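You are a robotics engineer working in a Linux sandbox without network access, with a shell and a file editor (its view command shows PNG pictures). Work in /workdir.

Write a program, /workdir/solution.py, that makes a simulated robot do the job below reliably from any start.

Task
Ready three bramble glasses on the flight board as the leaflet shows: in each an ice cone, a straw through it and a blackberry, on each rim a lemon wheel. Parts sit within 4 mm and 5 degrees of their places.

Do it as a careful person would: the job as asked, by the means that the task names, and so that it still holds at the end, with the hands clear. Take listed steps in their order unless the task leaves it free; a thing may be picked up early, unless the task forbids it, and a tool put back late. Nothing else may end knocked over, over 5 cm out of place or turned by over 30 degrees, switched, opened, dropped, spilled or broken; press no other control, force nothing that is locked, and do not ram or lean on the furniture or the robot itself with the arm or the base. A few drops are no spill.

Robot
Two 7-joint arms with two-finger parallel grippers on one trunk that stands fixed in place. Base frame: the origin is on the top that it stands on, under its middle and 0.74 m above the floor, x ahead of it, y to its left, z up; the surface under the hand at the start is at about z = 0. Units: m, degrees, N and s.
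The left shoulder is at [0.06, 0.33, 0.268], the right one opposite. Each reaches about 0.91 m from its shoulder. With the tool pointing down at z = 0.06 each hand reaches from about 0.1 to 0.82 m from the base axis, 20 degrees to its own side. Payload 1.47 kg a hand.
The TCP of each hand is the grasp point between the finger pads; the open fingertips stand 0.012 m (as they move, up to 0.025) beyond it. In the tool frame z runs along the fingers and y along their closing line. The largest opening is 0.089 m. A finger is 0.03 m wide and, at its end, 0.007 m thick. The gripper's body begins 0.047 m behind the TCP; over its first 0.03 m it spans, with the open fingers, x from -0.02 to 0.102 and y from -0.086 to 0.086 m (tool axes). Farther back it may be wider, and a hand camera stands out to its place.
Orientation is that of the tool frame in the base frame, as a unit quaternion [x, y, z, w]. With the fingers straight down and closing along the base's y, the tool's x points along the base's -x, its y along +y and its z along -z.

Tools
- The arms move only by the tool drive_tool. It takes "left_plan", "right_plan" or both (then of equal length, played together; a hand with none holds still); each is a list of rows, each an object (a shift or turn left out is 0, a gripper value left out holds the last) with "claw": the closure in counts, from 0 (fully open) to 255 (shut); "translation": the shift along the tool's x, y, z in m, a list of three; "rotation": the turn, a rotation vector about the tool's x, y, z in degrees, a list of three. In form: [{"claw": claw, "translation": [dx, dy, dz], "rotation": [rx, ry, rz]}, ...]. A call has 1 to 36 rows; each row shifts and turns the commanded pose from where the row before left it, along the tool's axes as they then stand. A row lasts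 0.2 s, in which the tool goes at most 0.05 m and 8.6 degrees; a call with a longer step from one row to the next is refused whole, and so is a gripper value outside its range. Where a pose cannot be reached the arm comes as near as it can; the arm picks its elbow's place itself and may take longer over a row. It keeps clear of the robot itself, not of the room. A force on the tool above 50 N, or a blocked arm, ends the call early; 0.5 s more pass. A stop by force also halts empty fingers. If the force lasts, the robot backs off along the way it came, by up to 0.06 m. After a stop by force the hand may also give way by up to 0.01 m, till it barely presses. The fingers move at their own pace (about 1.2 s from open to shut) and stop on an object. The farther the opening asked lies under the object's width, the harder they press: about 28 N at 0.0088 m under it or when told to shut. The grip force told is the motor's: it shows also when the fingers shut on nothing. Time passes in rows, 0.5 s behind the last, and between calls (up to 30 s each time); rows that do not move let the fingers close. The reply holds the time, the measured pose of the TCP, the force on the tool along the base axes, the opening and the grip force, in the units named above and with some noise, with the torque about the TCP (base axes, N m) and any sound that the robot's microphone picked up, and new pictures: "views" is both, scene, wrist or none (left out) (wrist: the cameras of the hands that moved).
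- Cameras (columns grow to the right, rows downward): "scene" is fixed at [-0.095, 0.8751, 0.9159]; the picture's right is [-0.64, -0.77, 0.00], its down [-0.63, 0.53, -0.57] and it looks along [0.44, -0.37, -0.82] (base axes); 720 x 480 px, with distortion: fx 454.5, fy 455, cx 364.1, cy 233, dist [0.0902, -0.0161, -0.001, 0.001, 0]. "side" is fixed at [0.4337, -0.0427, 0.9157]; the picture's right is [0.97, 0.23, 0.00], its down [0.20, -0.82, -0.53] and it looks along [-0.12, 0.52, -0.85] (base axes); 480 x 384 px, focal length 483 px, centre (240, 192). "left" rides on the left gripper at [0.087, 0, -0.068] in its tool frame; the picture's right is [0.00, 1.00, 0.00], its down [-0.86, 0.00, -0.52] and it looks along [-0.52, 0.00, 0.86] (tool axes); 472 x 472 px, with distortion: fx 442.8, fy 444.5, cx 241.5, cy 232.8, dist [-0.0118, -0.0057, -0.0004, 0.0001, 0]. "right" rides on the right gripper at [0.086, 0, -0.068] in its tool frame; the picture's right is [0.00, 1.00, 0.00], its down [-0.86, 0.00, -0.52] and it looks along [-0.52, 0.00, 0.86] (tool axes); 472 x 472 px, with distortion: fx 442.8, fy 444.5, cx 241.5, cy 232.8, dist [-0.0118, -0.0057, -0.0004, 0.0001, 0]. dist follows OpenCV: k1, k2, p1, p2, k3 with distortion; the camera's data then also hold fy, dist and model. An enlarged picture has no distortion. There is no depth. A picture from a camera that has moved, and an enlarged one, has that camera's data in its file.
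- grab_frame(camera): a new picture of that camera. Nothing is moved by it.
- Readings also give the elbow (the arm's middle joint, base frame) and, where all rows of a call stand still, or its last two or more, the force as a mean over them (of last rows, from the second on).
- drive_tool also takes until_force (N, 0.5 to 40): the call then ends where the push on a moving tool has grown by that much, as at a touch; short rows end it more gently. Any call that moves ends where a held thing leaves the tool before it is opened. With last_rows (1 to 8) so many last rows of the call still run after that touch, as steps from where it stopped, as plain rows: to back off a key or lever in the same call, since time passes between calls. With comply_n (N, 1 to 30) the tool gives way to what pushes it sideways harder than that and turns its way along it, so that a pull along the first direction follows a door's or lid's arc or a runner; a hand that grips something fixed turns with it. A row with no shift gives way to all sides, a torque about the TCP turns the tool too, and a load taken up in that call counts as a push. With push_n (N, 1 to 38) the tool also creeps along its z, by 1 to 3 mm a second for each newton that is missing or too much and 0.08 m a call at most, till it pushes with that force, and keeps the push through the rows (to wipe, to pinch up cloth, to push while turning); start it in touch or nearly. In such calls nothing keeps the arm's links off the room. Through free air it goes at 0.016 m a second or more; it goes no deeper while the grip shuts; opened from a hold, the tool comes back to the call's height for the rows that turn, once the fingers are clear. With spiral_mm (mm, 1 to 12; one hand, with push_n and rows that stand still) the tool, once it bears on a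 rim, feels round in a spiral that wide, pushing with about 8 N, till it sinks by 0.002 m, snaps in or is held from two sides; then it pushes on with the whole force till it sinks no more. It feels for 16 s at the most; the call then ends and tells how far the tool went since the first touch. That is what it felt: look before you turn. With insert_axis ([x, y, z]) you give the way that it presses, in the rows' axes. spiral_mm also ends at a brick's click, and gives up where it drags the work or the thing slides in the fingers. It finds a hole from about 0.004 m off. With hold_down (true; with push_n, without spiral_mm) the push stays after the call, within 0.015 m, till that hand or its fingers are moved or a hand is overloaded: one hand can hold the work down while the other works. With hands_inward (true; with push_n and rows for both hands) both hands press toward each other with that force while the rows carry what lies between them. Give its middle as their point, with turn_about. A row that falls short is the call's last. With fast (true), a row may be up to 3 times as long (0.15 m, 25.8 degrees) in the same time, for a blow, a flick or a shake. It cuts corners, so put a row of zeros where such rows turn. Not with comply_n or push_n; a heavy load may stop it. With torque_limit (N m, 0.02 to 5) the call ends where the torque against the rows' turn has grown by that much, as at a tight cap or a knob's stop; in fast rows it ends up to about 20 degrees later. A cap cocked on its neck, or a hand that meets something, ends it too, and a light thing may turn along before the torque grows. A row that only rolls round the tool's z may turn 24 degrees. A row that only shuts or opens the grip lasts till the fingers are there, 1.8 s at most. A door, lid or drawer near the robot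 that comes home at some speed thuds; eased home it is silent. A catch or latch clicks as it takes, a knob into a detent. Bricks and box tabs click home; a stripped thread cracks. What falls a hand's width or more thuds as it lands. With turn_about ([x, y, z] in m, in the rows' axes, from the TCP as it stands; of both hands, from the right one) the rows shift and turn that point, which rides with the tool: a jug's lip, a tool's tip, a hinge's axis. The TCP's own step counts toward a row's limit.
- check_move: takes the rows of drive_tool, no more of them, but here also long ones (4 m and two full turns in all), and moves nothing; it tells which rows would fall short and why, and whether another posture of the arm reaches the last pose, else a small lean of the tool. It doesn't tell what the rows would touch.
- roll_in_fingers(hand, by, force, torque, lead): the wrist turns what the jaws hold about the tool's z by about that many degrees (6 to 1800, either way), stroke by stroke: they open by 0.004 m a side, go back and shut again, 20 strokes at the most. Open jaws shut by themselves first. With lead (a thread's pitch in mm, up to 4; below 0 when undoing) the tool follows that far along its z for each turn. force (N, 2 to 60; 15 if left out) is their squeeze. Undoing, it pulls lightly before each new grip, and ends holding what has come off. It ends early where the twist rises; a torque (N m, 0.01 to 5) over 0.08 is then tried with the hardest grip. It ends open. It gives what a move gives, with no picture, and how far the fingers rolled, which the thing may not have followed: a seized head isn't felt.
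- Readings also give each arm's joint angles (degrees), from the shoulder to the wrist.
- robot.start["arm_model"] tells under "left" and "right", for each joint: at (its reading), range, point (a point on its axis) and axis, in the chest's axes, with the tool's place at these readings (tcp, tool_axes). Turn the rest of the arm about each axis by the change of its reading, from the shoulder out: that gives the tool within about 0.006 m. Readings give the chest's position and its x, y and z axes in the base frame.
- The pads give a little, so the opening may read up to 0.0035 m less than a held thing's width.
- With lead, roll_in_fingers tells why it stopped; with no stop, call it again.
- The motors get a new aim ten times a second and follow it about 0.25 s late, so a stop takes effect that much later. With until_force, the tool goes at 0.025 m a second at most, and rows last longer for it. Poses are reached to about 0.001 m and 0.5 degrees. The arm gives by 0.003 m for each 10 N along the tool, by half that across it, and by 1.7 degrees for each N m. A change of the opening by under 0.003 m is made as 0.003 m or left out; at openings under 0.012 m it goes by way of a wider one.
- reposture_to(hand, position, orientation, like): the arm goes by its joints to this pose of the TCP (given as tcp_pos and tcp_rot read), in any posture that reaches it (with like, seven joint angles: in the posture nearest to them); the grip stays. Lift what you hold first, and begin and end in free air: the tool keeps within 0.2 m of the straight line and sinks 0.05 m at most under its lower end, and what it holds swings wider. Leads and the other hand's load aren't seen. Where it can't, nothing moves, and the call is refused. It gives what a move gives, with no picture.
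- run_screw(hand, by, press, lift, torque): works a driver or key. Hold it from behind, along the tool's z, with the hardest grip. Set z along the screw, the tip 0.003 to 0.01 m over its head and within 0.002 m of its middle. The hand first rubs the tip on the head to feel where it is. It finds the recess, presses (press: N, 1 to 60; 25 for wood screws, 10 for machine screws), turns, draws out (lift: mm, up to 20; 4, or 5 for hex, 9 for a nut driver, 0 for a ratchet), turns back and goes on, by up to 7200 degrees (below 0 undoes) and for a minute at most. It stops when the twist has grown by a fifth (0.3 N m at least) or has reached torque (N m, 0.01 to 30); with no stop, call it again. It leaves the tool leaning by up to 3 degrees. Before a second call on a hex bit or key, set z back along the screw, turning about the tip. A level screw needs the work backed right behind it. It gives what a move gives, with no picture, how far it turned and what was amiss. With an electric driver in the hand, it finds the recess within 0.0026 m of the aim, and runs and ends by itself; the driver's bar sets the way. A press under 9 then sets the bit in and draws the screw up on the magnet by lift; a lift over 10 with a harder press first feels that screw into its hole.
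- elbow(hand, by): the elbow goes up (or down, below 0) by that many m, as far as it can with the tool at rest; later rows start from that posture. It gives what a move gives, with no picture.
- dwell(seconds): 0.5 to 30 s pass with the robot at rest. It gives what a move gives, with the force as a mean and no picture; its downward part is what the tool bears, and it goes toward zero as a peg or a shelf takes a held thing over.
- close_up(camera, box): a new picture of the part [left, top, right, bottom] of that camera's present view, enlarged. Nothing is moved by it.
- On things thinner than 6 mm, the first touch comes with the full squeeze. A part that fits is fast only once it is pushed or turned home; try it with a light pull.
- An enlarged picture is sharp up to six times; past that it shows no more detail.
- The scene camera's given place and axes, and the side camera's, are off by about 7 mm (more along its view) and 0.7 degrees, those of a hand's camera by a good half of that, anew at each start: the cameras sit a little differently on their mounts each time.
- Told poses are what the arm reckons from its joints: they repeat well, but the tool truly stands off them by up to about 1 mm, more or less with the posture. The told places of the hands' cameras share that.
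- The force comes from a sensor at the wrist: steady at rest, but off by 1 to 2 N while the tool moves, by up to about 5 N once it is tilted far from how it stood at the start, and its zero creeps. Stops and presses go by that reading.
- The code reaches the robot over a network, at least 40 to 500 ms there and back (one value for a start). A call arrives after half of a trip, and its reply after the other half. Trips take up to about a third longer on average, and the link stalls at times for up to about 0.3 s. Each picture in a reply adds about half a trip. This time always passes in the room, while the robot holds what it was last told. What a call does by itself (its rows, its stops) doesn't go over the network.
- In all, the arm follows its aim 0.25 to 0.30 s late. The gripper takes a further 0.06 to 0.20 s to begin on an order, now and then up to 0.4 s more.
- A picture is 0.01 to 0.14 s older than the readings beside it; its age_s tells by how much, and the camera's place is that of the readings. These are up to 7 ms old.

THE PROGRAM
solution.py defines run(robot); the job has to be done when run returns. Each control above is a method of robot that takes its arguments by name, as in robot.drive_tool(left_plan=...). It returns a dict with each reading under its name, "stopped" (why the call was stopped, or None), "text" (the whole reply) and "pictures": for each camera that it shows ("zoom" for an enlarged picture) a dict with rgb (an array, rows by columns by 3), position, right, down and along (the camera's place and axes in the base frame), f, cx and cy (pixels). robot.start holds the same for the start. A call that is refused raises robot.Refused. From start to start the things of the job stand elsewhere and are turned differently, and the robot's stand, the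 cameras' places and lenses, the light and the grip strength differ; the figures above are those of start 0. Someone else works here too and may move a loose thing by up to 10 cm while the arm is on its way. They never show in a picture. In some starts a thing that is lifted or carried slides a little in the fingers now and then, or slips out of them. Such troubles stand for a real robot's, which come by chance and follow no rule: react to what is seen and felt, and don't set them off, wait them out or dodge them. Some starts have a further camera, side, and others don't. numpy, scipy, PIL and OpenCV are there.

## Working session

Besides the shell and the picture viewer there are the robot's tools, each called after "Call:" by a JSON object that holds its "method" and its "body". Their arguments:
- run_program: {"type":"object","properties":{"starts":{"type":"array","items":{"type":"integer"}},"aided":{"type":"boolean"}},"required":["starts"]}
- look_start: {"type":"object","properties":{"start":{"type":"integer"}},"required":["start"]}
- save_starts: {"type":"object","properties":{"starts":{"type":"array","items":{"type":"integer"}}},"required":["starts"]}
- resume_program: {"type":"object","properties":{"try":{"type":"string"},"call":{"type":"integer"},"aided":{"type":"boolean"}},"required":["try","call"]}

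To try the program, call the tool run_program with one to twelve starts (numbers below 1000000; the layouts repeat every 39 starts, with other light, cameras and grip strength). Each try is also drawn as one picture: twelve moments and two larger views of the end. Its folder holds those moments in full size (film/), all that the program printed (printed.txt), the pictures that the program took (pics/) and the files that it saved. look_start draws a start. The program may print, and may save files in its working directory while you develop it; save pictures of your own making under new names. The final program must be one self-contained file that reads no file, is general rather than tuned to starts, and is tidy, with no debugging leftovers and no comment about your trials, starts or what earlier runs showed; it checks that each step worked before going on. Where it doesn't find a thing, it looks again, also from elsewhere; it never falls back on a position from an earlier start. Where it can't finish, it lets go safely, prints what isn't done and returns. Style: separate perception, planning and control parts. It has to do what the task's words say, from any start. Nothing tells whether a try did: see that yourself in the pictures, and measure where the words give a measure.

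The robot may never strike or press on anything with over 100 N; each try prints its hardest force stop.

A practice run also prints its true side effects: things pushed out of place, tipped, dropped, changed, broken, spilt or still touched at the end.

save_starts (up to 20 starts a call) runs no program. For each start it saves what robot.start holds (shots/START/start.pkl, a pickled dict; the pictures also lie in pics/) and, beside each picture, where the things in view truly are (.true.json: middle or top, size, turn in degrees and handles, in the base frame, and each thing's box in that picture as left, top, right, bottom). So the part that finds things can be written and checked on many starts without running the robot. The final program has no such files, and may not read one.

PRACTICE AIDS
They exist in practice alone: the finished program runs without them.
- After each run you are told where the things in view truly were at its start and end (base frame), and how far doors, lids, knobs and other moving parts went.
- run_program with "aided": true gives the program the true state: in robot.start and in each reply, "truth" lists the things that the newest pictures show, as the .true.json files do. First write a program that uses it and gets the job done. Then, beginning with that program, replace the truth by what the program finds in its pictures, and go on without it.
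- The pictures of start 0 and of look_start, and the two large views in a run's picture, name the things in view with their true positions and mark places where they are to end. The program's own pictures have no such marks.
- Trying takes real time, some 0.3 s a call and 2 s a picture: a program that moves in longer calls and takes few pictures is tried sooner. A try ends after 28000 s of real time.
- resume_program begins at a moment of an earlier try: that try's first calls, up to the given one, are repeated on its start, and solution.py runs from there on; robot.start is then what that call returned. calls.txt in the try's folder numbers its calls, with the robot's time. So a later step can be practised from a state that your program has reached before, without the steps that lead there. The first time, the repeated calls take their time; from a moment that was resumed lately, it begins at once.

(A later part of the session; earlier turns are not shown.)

```bash
cd /workdir && sed -n 1,380p parts/50_job.py
```

```text
# ======================================================================================
# The job: getting to know the table
# ======================================================================================

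TABLE = ((-0.05, -0.55), (0.68, 1.08))      # corners of the stretch that is searched
LEAST_BOARD_SCORE = 0.6


class Scout:
    """Looks round with the hand camera and keeps the scene up to date."""

    def __init__(self, arm):
        self.arm, self.hand, self.scene, self.room = arm, arm.hand, arm.scene, arm.scene.room
        self.oriented = False       # whether the camera's errors are known

    def survey(self):
        scene, camera = self.scene, self.hand.camera
        views = self.find_wall() + self.sweep()
        learn_wood(camera, views)
        self.room.measure(views)
        scene.set_board(Part(BOARD, self.find_board(views)))
        glasses = [Part(GLASS, standing(place))
                   for score, place in search(GLASS, views, Grid(*TABLE), GLASS.stock_height, 0.005)[:3] if score > 0.3]
        round_board = self.look_round_board()
        calibrate(camera, views + round_board, [scene.board] + glasses, scene.hiding)
        for kind in KINDS:
            guesses = find_standing(kind, views, Grid(*TABLE), self.room)
            self.take_stock(kind, [part.pos for part in guesses])
        self.room.clutter_y = min([part.pos[1] for part in scene.stock]
                                  + [station.seat[1] for station in scene.stations]) - 0.06
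        for glass in scene.stocked(GLASS)[:1]:
            close = self.look_twice(at_height(glass.pos, GLASS_HEIGHT), 0.2)
            calibrate(camera, views + round_board + close, [scene.board] + scene.stocked(GLASS), scene.hiding)
        self.oriented = True

    def orient(self):
        """Gets to know this camera by what the other one has found."""
        scene, views = self.scene, self.look_round_board()
        views += self.look_twice(at_height(scene.board.pos, RIM_HEIGHT), 0.24)
        if not views:
            raise NoWay
        learn_wood(self.hand.camera, views)
        calibrate(self.hand.camera, views, [scene.board] + scene.placed(GLASS), scene.hiding)
        self.oriented = True

    def find_wall(self):
        """Looks to the left, farther and farther, till the table is seen to end."""
        centres, radii = arm_balls(self.hand.side, self.hand.posture[None], hand_balls(self.hand.opening))
        self.room.wall_y = max(self.room.wall_y, (centres[0, :, 1] + radii).max() + 0.015)
        views = []
        for _ in range(4):
            before = self.room.wall_y
            views.append(self.arm.look_at((0.3, min(before + 0.12, 0.9), 0), (0.55, 0.6), (0.55, 0.7)))
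            learn_wood(self.hand.camera, views)
            self.room.measure(views)
            if self.room.wall_y < before + 0.03:
                break
        return views

    def spots(self, pitch):
        """Places all over the stretch of table where the job's things may be, in the order of a sweep."""
        xs = np.linspace(0.18, 0.42, round(0.24 / pitch) + 1)
        ys = self.room.wall_y - 0.16 - np.arange(0, 0.73, pitch)
        return [np.array([x, y, 0.0]) for row, y in enumerate(ys) for x in xs[::(-1) ** row]]

    def sweep(self, distance=0.48):
        views = []
        for spot in self.spots(0.24):
            with suppress(Setback):
                views.append(self.arm.look_at(spot, (distance, distance + 0.06)))
        return views

    def find_board(self, views):
        for distance in (0.42, 0.54, None):
            score, pose = search_board(views, Grid(*TABLE, 0.004)) if views else (0, None)
            if score > LEAST_BOARD_SCORE:
                return pose
            if distance:
                views = self.sweep(distance)
        raise Missing(BOARD)

    def find_board_again(self):
        board = self.scene.board
        views = self.look_twice(board.pos, 0.5)
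        found = self.find_board(views)
        found = standing(found.pos, board.pose.yaw + wrap(found.yaw - board.pose.yaw, np.pi))
        views += self.look_twice(found.pos, 0.4)
        self.scene.move_board(fit_standing(Part(BOARD, found), views, 0.005).pose)

    def look_round_board(self):
        """Views of the board from several sides and heights."""
        middle = (self.scene.board.pos + self.scene.stations[-1].seat) / 2
        outward, views = bearing(middle - SHOULDER[self.hand.side]), []
        for turn, height, lean in ((-110, 0.22, 0), (0, 0.22, 0), (110, 0.22, 0), (45, 0.14, -20), (-45, 0.3, -20)):
            stands = [Stand(tool_axes(outward + np.radians(turn + off), np.radians(lean)), [middle + (height + up) * UP],
                            cost=abs(off) / 30 + 10 * up) for off in (0, -20, 20, -40, 40) for up in (0, 0.05, 0.1)]
            with suppress(Setback):
                self.arm.go_to_best(stands)
                views.append(self.hand.view())
        return views

    def look_twice(self, spot, distance, slants=(0.3, 0.15, 0.5), sides=(None, None)):
        """Views of the spot from two sides, or as many as the arm can get."""
        views = []
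        for side in sides:
            with suppress(Setback):
                views.append(self.arm.look_at(spot, distance * np.array([1, 1.2, 1.45]), slants, side, *views))
        return views

    def take_stock(self, kind, guesses, fallen=False):
        """Finds the parts of this kind that are not on the board, looking at the guessed places first.

        What does not show plainly from two sides is looked at again, and counts only if nothing better turns up."""
        scene, sure, doubtful, visited = self.scene, [], [], []
        wanted, spots = len(scene.stations) - len(scene.placed(kind)), guesses + self.spots(0.18)

        def new(place, parts=(), places=()):
            return all(level_distance(place, other) > APART[kind] for other in [part.pos for part in parts] + list(places))

        while spots and len(sure) < wanted:
            spot = spots.pop(0)
            if not new(spot, sure, visited):
                continue
            visited.append(spot)
            views = self.look_twice(at_height(spot, kind.stock_height), 0.33)
            around = spot[:2] - 0.2, spot[:2] + 0.2
            for part in find_loose(kind, views, Grid(*around), self.room):
                if not new(part.pos, sure + scene.placed(kind)):
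                    continue
                if plain_in_all(part, views):
                    sure.append(part)
                elif new(part.pos, places=scene.empty_places):
                    doubtful.insert(0, part)
                    spots.insert(0, part.pos)
            if fallen and views and len(sure) < wanted:
                for part in find_fallen(kind, views, Grid(*around, 0.004), self.room):
                    if len(sure) < wanted and new(part.pos, sure + scene.placed(kind)) and self.examine(part):
                        (sure if new(part.pos, sure, scene.empty_places) else doubtful).insert(0, part)
        for part in doubtful:
            sure += [part] * new(part.pos, sure)
        scene.stock = [part for part in scene.stock if part.kind is not kind] + sure[:wanted]

    def examine(self, part):
        """Measures a fallen part from close by; tells whether it is really there."""
        slants, sides = (0.45, 0.3, 0.15), (None, None)
        if part.kind is WHEEL and not part.lying:
            slants, sides = (0.8, 0.6, 0.45), part.pose.yaw + np.array([1, -1]) * np.pi / 2
        views = self.look_twice(part.pos, 0.17 + 0.8 * part.kind.height, slants, sides)
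        if len(views) < 2:
            return False
        fit = fit_fallen(part, [view.among(self.scene.hiding(part)) for view in views])
        part.pose = with_slot(fit.pose, views) if part.kind is WHEEL else fit.pose
        return fit.shown > 0.5 and fit.quality > least_fallen_quality(part)

    def inspect(self, station, kinds):
        """Measures these parts of the station from two sides, and from farther off if one does not show.

        Heights are counted from the glass's rim. Returns the parts that were not seen."""
        scene, glass = self.scene, station.parts[GLASS]
        unseen = [station.parts[kind] for kind in kinds]
        side = scene.yaw + kinds[-1].bearing
        sides = (side - 1.1, side + 1.1) if kinds[-1].offset else (None, None)
        for distance, slants in ((0.22, (0.45, 0.3, 0.6)), (0.28, (0.3, 0.15, 0.7))):
            views = self.look_twice(at_height(station.seat, 0.11), distance, slants, sides)

            def measured(fit_of, part):
                return fit_of(part, [view.among(scene.hiding(part)) for view in views], 0.003)

            board = measured(fit_standing, scene.board) if GLASS in kinds else None
            if board and board.confirms(BOARD):
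                scene.move_board(board.pose)
            rim = measured(fit_freely, glass)
            if not rim.confirms(GLASS):
                continue
            level = 0.0 if glass in unseen else GLASS.final_height - rim.pose.pos[2]
            glass.pose = rim.pose.shifted(level * UP)
            for part in list(unseen):
                fit = rim if part is glass else measured(fit_freely, part)
                if fit.confirms(part.kind):
                    part.pose = fit.pose.shifted(level * UP)
                    unseen.remove(part)
            if not unseen:
                break
        return unseen


# ======================================================================================
# The job: taking a part and putting it in its place
# ======================================================================================

class Handler:
    """Takes parts up and puts them down, looking and feeling at each stage."""

    def __init__(self, arm):
        self.arm, self.hand, self.scene = arm, arm.hand, arm.scene
        self.load = None        # the held part
        self.held = None        # its pose in the tool frame
        self.grip = None        # how it is held
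        self.origin = None      # its pose before it was taken
        self.skews = []         # how far sideways of the jaws' middle the camera has seen gripped cones

    def hover(self, tool, height):
        self.hand.settle_at(tool.pos + height * UP, tool.rot)

    def sight(self, part, spread, view):
        """Measures where a resting part stands; tells whether the view has shown it.

        A flat line of sight tells little of the distance, so a small change of that is not believed."""
        slant = view.slant(part.pose.apply(part.kind.height / 2 * UP))
        if part.kind is GLASS and slant > STEEP_ENOUGH:
            return False
        others = self.scene.hiding(part) + ([self.load] if self.load else [])
        fit = fit_standing(part, [view.among(others)], spread)
        if fit.refutes(part.kind):
            raise Missing(part.kind, part)
        if not fit.confirms(part.kind):
            return False
        if part is self.scene.board:
            self.scene.move_board(fit.pose)
        else:
            shift, toward = fit.pose.pos - part.pos, heading(bearing(view.eye().pos - part.pos))
            doubt = ramp(slant, 0.7, 0.95) * (part.kind is not STRAW and np.linalg.norm(shift) < 0.007)
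            part.pose = fit.pose.shifted(-doubt * (shift @ toward) * toward)
        return True

    def sight_load(self, view):
        """Measures how the held part sits in the fingers now."""
        load = self.load
        load.pose = view.tool @ self.held
        fit = fit_held(load, view.among(self.scene.hiding(load)))
        if fit.confirms(load.kind):
            load.pose, self.held = fit.pose, view.tool.inverse() @ fit.pose
        elif not self.hand.holds(self.grip) and (fit.refutes(load.kind) or self.grip.squeeze > 1.5):
            raise Dropped

    def close(self, grip):
        """Closes the fingers; tells whether they hold something of the right width."""
        if grip.asks:
            self.hand.close_on(grip.asks, grip.squeeze)
        else:
            self.hand.close_gently(*grip.holds, grip.squeeze)
        return self.hand.holds(grip)

    def approach(self, part, stands):
        """Brings the open fingers round the part from the first stand that can be reached; returns that grasp.

        For a lying part they feel for the ground, and come back by as much as they will lengthen in closing."""
        hand, grip = self.hand, grip_of(part)
        hand.set_opening(grip.wide)
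        grasp, seen = self.arm.travel(stands).note, part.lying
        for rise in grip.rises:
            self.hover(part.pose @ grasp, rise)
            seen |= self.sight(part, 0.0015 if seen else 0.003, hand.view())
        if not seen:
            raise Missing(part.kind, part)
        tool = part.pose @ grasp
        self.hover(tool, grip.rises[-1])
        growth = (fingertip_reach(grip.wide) - fingertip_reach(np.mean(grip.holds))) * tool.rot[2, 2]
        if hand.feel_toward(tool.pos - 0.002 * UP * (part.lying and part.kind is STRAW), 3):
            if hand.pos[2] > tool.pos[2] + (0.01 if part.lying else 0.004):
                raise Missing(part.kind, part)
            hand.move(hand.pos + (0.0005 + growth) * UP, speed=0.02)
        return grasp

    def feel_flats(self, cone, space):
        """A cone's flats do not show in pictures, but the jaws close farthest where they lie on two of them."""
        hand, grip, turns, widths = self.hand, GRIPS[CONE], [], []
        grasp = self.approach(cone, plan_feel(cone, space, hand.posture))
        for turn in (np.arange(6) - 2.5) / 6 * CONE_FLAT:
            tool = Pose(cone.pos, rot_z(turn) @ cone.pose.rot) @ grasp
            hand.move(tool.pos, tool.rot)
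            if not self.close(grip):
                raise Missing(CONE, cone)
            turns.append(turn + rotvec_of(hand.rot @ tool.rot.T)[2])
            widths.append(hand.opening + 2 * CONE_TAPER * (hand.pos[2] - tool.pos[2]))
            hand.set_opening(grip.loose)
        flat = flat_of(np.array(turns), np.array(widths), np.arccos(-grasp.rot[2, 2]))
        cone.pose, cone.felt = Pose(cone.pos, rot_z(flat) @ cone.pose.rot), True
        hand.move(hand.pos + grip.rises[0] * UP, (cone.pose @ grasp).rot, 0.1)

    def take(self, part, target, obstacles):
        """Picks the part up in such a way that it can be brought to the target."""
        hand, kind, grip = self.hand, part.kind, grip_of(part)
        spaces = [replace(self.arm.space(), posts=posts) for posts in obstacles]
        if kind is CONE and part.upright and not part.felt:
            self.feel_flats(part, spaces[0])
        self.approach(part, plan_pick(part, target, *spaces, hand.posture))
        if not self.close(grip):
            raise Missing(kind, part)
        pose = part.pose
        if part.upright:
            view = hand.view().among(self.scene.hiding(part))
            fit = fit_gripped(part, view)
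            pose = fit.pose if fit.confirms(kind) else pose
            if kind is CONE:
                self.learn_skew(part, view)
        self.scene.forget(part)
        self.load, self.grip, self.origin, self.held = part, grip, part.pose, hand.pose.inverse() @ pose
        hand.move(hand.pos + grip.rises[0] * UP, speed=0.1)
        self.sight_load(hand.view())

    def put(self, station):
        """Puts the load in its place. If it slips out over that, it may well have fallen into place."""
        part, kind = self.load, self.load.kind
        stands = self.scene.target(kind, station).stands(self.held.inverse())
        chosen = self.arm.go_to_best(stands, self.grip.loose, station.receivers(kind), part).note

        def place():
            return min(self.scene.target(kind, station).poses(), key=lambda pose: np.linalg.norm(pose.rot - chosen.rot))

        with suppress(Dropped):
            self.insert(station.base(kind), lambda: self.scene.target(kind, station).release(place(), self.held.inverse()))
        part.pose, station.parts[kind] = place(), part
        self.let_go(self.grip.loose, 0.07)

    def insert(self, base, goal):
        """Brings the load down into or onto its base. `goal` gives the tool's pose there, by the newest measures."""
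        hand, kind, descents = self.hand, self.load.kind, self.grip.descents
        for trial in (0, 0.0015, -0.0015):
            view = hand.view()
            self.sight_load(view)
            self.sight(base, 0.0025, view)
            self.hover(goal(), descents[-1])
            view = hand.view()
            self.sight_load(view)
            if kind is not GLASS:
                self.sight(base, 0.001, view)
            if self.lower(goal().shifted(trial * grip_axes(view.tool)[0])):
                return
            hand.move(at_height(hand.pos, goal().pos[2] + descents[0]), speed=0.1)
        raise Setback(f"a {kind.name} does not go into its place")

    def lower(self, tool):
        """Lowers the load from just over its place till it rests; tells whether it has gone all the way."""
        hand, kind = self.hand, self.load.kind
        self.hover(tool, GRIPS[kind].descents[-1])
        if kind is GLASS:
            return self.seat_glass(tool)
        if kind is BERRY:
            hand.feel_toward(tool.pos + 0.001 * UP, 3, 0.015)
            if hand.pos[2] < tool.pos[2] + 0.004:
                hand.settle_finely(tool.pos, tool.rot, tool.rot[:, 1])
            return hand.pos[2] < tool.pos[2] + 0.004
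        if not hand.feel_toward(tool.pos - 0.006 * UP, 3, 0.015) and kind is CONE:
            return False
        if kind is CONE and hand.pos[2] < tool.pos[2] + 0.006:
            hand.settle_at(at_height(tool.pos, hand.pos[2] + 0.0003), tool.rot, 0.02)
        return hand.pos[2] < tool.pos[2] + 0.006

    def seat_glass(self, tool):
        """A carried glass hangs a little askew, so its foot may land on the seat's edge, or in the seat but off centre."""
        hand, aim, (along, across) = self.hand, tool.pos, grip_axes(tool)
        seated, step = aim[2] + 0.004, 0.0
        for _ in range(9):
            if not hand.feel_toward(aim - 0.006 * UP, 3, 0.015):
                return False
            if hand.pos[2] < seated:
                break
            seated = max(seated, hand.pos[2] - 0.005)
            side = hand.bearing_side(hand.pos[2] - BOARD_TOP)
            step = -np.sign(side @ along) * (0.0025 if step * (side @ along) <= 0 else 0.0014)
            aim = aim + step * along - 0.0008 * (side @ across) * across
            hand.move(at_height(aim, hand.pos[2]), speed=0.02)
        else:
            return False
        place = tool @ self.held
        hand.set_opening(GRIPS[GLASS].loose)
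        fit = fit_gripped(Part(GLASS, place.shifted(aim - tool.pos)), hand.view())
        error = fit.pose.pos - place.pos
        if fit.confirms(GLASS) and np.linalg.norm(error) > 0.0007 and self.close(GRIPS[GLASS]):
            aim = at_height(tool.pos + along * ((hand.pos - error - tool.pos) @ along), hand.pos[2])
            hand.move_through([(hand.pos + 0.002 * UP, tool.rot), (aim + 0.002 * UP, tool.rot)], 0.02)
            hand.feel_toward(aim - 0.003 * UP, 3, 0.015)
        return True

    def let_go(self, opening, rise):
        self.hand.set_opening(opening)
        self.load = None
        self.hand.move(self.hand.pos + rise * UP, speed=0.1)
```

```bash
cd /workdir && sed -n 380,720p parts/50_job.py
```

```text
    def set_down(self, spots):
        """Stands the load on one of the spots, where it counts as stock again."""
        hand, part, grip = self.hand, self.load, self.grip
        part.pose = hand.pose @ self.held
        pose = self.arm.go_to_best(spots.stands(self.held.inverse()), grip.loose, load=part).note
        self.sight_load(hand.view())
        tool = pose @ self.held.inverse()
        self.hover(tool, grip.rises[-1])
        hand.feel_toward(tool.pos - 0.0015 * UP, 3)
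        part.pose = pose
        self.scene.stock.append(part)
        self.let_go(grip.loose, grip.rises[0])

    def put_back(self):
        """Sets the load down where it came from, or else on the bare table."""
        try:
            self.set_down(Spots(self.load.kind, [self.origin]))
        except NoWay:
            self.set_down(self.scene.clearing(self.load))

    def abandon(self):
        """The last resort: lowers the load till it touches something, and lets go."""
        self.hand.feel_toward(at_height(self.hand.pos, 0.025), 3)
        self.let_go(self.grip.wide, 0.1)

    def shift_cone(self, station, shift, earlier=None):
        """Pinches a cone's top with the jaws' middle off by `shift`, so that they draw it there; returns the stand.

        The arm repeats itself better than the camera measures, so a shift can go on from an earlier one's stand."""
        hand, cone = self.hand, station.parts[CONE]
        hand.set_opening(CONE_TIP.wide + 2 * np.linalg.norm(shift))
        if earlier:
            stand, tool = self.arm.travel([earlier]), earlier.note.shifted(shift)
            self.hover(tool, CONE_TIP.rises[-1])
        else:
            close_by = [part for part in station.parts.values() if part.kind is not STRAW]
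            stand = self.arm.go_to_best(cone_tip_stands(cone, bearing(shift)), without=close_by)
            grasp = standing(cone.pos).inverse() @ Pose(stand.path[-1], stand.rot)
            self.hover(standing(cone.pos) @ grasp, CONE_TIP.rises[-1])
            if not self.sight(cone, 0.001, hand.view()):
                raise Missing(CONE, cone)
            tool = standing(cone.pos + shift - self.skew * stand.rot[:, 1]) @ grasp
        if not hand.feel_toward(tool.pos, 3):
            hand.settle_finely(tool.pos, tool.rot, tool.rot[:, 1])
            tool = Pose(hand.pos, tool.rot)
            if self.close(CONE_TIP):
                self.learn_skew(cone, hand.view())
        self.let_go(CONE_TIP.loose, CONE_TIP.rises[0])
        return replace(stand, note=tool)

    def learn_skew(self, cone, view):
        """The jaws centre what they hold, so a cone in them tells how far the camera's reckoning is off sideways."""
        fit = fit_gripped(cone, view)
        if fit.confirms(CONE):
            self.skews.append(view.tool.inverse().apply(fit.pose.apply(CONE_HEIGHT / 2 * UP))[1])

    @property
    def skew(self):
        return np.median(self.skews) if self.skews else 0.0


# ======================================================================================
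# The job: its steps, their checks, and what is done after a setback
# ======================================================================================

CLOSE_ENOUGH = {GLASS: 0.0045, CONE: 0.002, STRAW: 0.0035, WHEEL: 0.003, BERRY: 0.002}


class Worker:
    """One arm, with its ways to look and to handle."""

    def __init__(self, hand, other, scene):
        self.hand, self.arm = hand, Arm(hand, other, scene)
        self.scout, self.handler = Scout(self.arm), Handler(self.arm)

    def effort(self, part, target, obstacles, other):
        """How hard it would be to bring the part to its target past these obstacles, with the other worker parked."""
        space = self.arm.space(other_posture=other.arm.parking[0].posture)
        options = plan_pick(part, target, *(replace(space, posts=posts) for posts in obstacles), self.hand.posture)
        return options[0].cost + 10 * part.baffled.count(self.hand.side) if options else np.inf


class Job:
    ATTEMPTS = 12               # at one step, its checks included
    EASY, CHANGE = 2.5, 1.0     # efforts: of a step that is not worth a change of arms, and of such a change

    def __init__(self, robot):
        rig, self.scene = Rig(robot), Scene()
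        left, right = Hand(rig, "left"), Hand(rig, "right")
        self.workers = Worker(left, right, self.scene), Worker(right, left, self.scene)
        self.worker, self.idle = self.workers       # one is at work, the other is parked
        self.attempts = Counter()

    def run(self):
        self.idle.arm.park()
        self.worker.scout.survey()
        self.scene.direction = min((0.0, np.pi), key=self.garnish_effort)
        self.work()
        self.review()
        self.work()

    def garnish_effort(self, direction):
        """How hard the garnish would be to place with the leaflet's long axis in this direction."""
        scene = self.scene
        total, yaw = 0.0, scene.board.pose.yaw + direction
        for kind, station in product((WHEEL, BERRY), scene.stations):
            part = self.choose(kind, station)
            if part is None:
                continue
            built = [Part(k, Target(k, s.seat, yaw).poses()[0]).posts() for s in scene.stations
                     for k in KINDS[:KINDS.index(kind)] if s is not station or k not in (GLASS, CONE)]
            posts = np.vstack(built + [p.posts() for p in scene.stocked(WHEEL) + scene.stocked(BERRY) if p is not part])
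            total += min(30, self.least_effort(part, Target(kind, station.seat, yaw), (posts, posts)))
        return total

    def least_effort(self, part, target, obstacles):
        return min(worker.effort(part, target, obstacles, other) for worker, other in (self.workers, self.workers[::-1]))

    def choose(self, kind, station):
        """The nearest part in stock; one that has fallen or is hard to get at waits till the last."""
        return min(self.scene.stocked(kind), default=None,
                   key=lambda part: (len(part.baffled) // 2, not part.upright, level_distance(part.pos, station.seat)))

    def next_step(self):
        return next(((kind, station) for kind, station in product(KINDS, self.scene.stations)
                     if station.awaits(kind) and self.attempts[kind, station] < self.ATTEMPTS), None)

    def work(self):
        """Always works at the first step, in the leaflet's order, that has not been seen to be done."""
        for kind, station in iter(self.next_step, None):
            self.attempts[kind, station] += 1
            part = station.parts.get(kind) or self.choose(kind, station)
            try:
                if part is None:
                    self.search(kind, [])
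                    self.attempts[kind, station] += 0 if self.scene.stocked(kind) else self.ATTEMPTS // 2
                elif kind in station.parts and self.check(part, station):
                    part.checked = True
                elif self.attempts[kind, station] < self.ATTEMPTS:
                    self.bring(part, station)
            except Setback as setback:
                self.recover(setback, part, station)

    def change_arms(self):
        self.worker.arm.park()
        self.worker, self.idle = self.idle, self.worker

    def assign(self, part, target, obstacles):
        """Gives the work to the arm that has it easiest; tells whether one of them can do it at all."""
        effort = self.worker.effort(part, target, obstacles, self.idle)
        if effort > self.EASY and self.idle.effort(part, target, obstacles, self.worker) + self.CHANGE < effort:
            self.change_arms()
        elif effort == np.inf:
            return False
        if not self.worker.scout.oriented:
            self.worker.scout.orient()
        return True

    def bring(self, part, station):
        """Takes the part to its place; or to a clearing, if it needs a new grip before it can go there."""
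        target, obstacles = self.scene.target(part.kind, station), self.scene.obstacles(part, station)
        direct = (part.kind is STRAW or not part.lying) and len(part.baffled) % 4 < 2
        if direct and self.assign(part, target, obstacles):
            self.worker.handler.take(part, target, obstacles)
            self.worker.handler.put(station)
        elif direct and part.kind is STRAW:
            raise NoWay
        else:
            self.relocate(part, target, obstacles)

    def relocate(self, part, target, obstacles):
        """A straw can only be laid down, so it is laid such that it can be brought to the target from there."""
        spots, passing = self.scene.clearing(part), (obstacles[0], self.scene.posts([part]))
        if part.kind is STRAW:
            spots.poses = [pose for pose in spots.poses
                           if self.least_effort(Part(STRAW, pose), target, obstacles) < 3 * self.EASY]
        if not self.assign(part, spots, passing):
            raise NoWay
        self.worker.handler.take(part, spots, passing)
        self.worker.handler.set_down(spots)
        part.baffled.clear()
        if part.kind is WHEEL:      # it may have rolled
            self.worker.scout.examine(part)

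    def check(self, part, station):
        """Measures a placed part and does its fine work; tells whether it can stay where it is."""
        kind = part.kind
        if part in self.worker.scout.inspect(station, [CONE, kind] if kind in (STRAW, BERRY) else [kind]):
            raise Missing(kind, part)
        if kind is BERRY:
            self.let_berry_down(station)
            return True
        shift, angle = self.scene.misfit(part, station)
        allowed = CLOSE_ENOUGH[kind] + 0.0002 * max(self.attempts[kind, station] - 2, 0)
        good = np.linalg.norm(shift) < allowed and angle < 1.4 * ANGLE_TOLERANCE
        if good and kind is STRAW and BERRY not in station.parts:
            self.true_cone(station)
        return good

    def true_cone(self, station):
        """A berry's height hangs on the cone's place, to a fraction of a millimetre."""
        for _ in range(4):
            error = at_height(self.scene.misfit(station.parts[CONE], station)[0], 0)
            if abs(error @ heading(self.scene.yaw + BERRY.bearing)) < 0.0005 and np.linalg.norm(error) < 0.0012:
                return
            self.worker.handler.shift_cone(station, -error)
            self.worker.scout.inspect(station, [STRAW, CONE])

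    def let_berry_down(self, station):
        """Draws the cone away from a berry that sits too high; by a pair of flats that is clear of the lemon wheel.

        A berry cannot be raised again, so the first and least exact draw stops short."""
        turn, pinch = CONE_FLAT, None
        for _ in range(6):
            excess = self.scene.misfit(station.parts[BERRY], station)[0][2]
            if excess < CLOSE_ENOUGH[BERRY]:
                return
            sink = excess - (0.0003 if pinch else 0.9 * CLOSE_ENOUGH[BERRY])
            shift = sink / WEDGE_RATIO / np.cos(turn) * heading(self.scene.yaw + BERRY.bearing + np.pi + turn)
            try:
                pinch = self.worker.handler.shift_cone(station, shift, pinch)
            except NoWay:
                if turn > CONE_FLAT:
                    raise
                turn, pinch = 2 * CONE_FLAT, None
                continue
            if station.parts[BERRY] in self.worker.scout.inspect(station, [CONE, BERRY]):
                return

    def recover(self, setback, part, station):
        """Deals with a setback, and with those that come up in doing so."""
        for _ in range(4):
            try:
                self.free_hand(isinstance(setback, Dropped))
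                if isinstance(setback, NoWay) and part:
                    self.try_otherwise(part)
                elif isinstance(setback, Missing) and setback.part is not part:
                    self.find_station_again(station)
                elif isinstance(setback, (Missing, Dropped)) and part:
                    self.find_again(part)
                return
            except Setback as latest:
                setback = latest
        if self.worker.handler.load:
            raise setback

    def free_hand(self, dropped):
        handler, hand = self.worker.handler, self.worker.hand
        if handler.load and not dropped:
            handler.put_back()
            return
        if handler.load:
            handler.load.pose = hand.pose @ handler.held
        handler.let_go(max(hand.opening + 0.01 * (dropped or hand.squeeze > 0.3), 0.016), 0.03)

    def try_otherwise(self, part):
        """After an arm has found no way: the other arm is to try, and a lying straw by its other end."""
        part.baffled.append(self.worker.hand.side)
        if part.kind is STRAW and part.lying:
            part.pose = Pose(part.pos, part.pose.rot @ rot_x(np.pi))
        elif part in self.scene.placed():
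            self.change_arms()
            if not self.worker.scout.oriented:
                self.worker.scout.orient()

    def find_station_again(self, station):
        """What was to receive a part is not where it was: the board may have been moved."""
        scout = self.worker.scout
        scout.find_board_again()
        if GLASS in station.parts:
            for part in scout.inspect(station, [kind for kind in (GLASS, CONE) if kind in station.parts]):
                self.scene.forget(part)

    def find_again(self, part):
        """Looks for a part where it was last believed to be, and back along the way it was carried."""
        origin = self.worker.handler.origin
        guesses = [part.pos]
        if part in self.scene.stock:
            self.scene.empty_places.append(part.pos)
        elif origin:
            guesses += [origin.pos, (origin.pos + part.pos) / 2]
        self.scene.forget(part)
        self.search(part.kind, guesses)

    def search(self, kind, guesses):
        """Takes stock anew, with the arm that overlooks the job's side of the table."""
        if self.worker is not self.workers[0]:
            self.change_arms()
        self.worker.scout.take_stock(kind, guesses + [part.pos for part in self.scene.stocked(kind)], fallen=True)

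    def review(self):
        """Looks at each finished glass once more, in case later work has disturbed it."""
        for station in self.scene.stations:
            kinds = [kind for kind in (CONE, STRAW, WHEEL) if kind in station.parts]
            unseen = self.worker.scout.inspect(station, kinds) if kinds else []
            for part in (station.parts[kind] for kind in kinds):
                part.checked &= part not in unseen and self.within_tolerance(part, station)

    def within_tolerance(self, part, station):
        shift, angle = self.scene.misfit(part, station)
        return np.linalg.norm(shift) < TOLERANCE and (part.kind is BERRY or angle < 1.4 * ANGLE_TOLERANCE)

    def withdraw(self):
        """Lets go of what is still held, and takes the hand away."""
        with suppress(Setback):
            if self.worker.handler.load:
                self.worker.handler.abandon()
        with suppress(Setback):
            self.worker.arm.park()

    def undone(self):
        """What is not done, in words."""
        if not self.scene.stations:
            return ["everything"]
        lines = []
        for (number, station), kind in product(enumerate(self.scene.stations, 1), KINDS):
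            part = station.parts.get(kind)
            if part is None:
                lines.append(f"the {kind.name} of seat {number} is missing")
            elif not part.checked or not self.within_tolerance(part, station):
                lines.append(f"the {kind.name} of seat {number} is not seen to be in its place")
        return lines


def run(robot):
    job = Job(robot)
    try:
        job.run()
    except Exception as error:      # whatever it is, the hand must not be left holding something
        print(f"Stopped early: {error}.")
    job.withdraw()
    undone = job.undone()
    print(f"Not done: {'; '.join(undone)}." if undone else "All three glasses are ready.")
```

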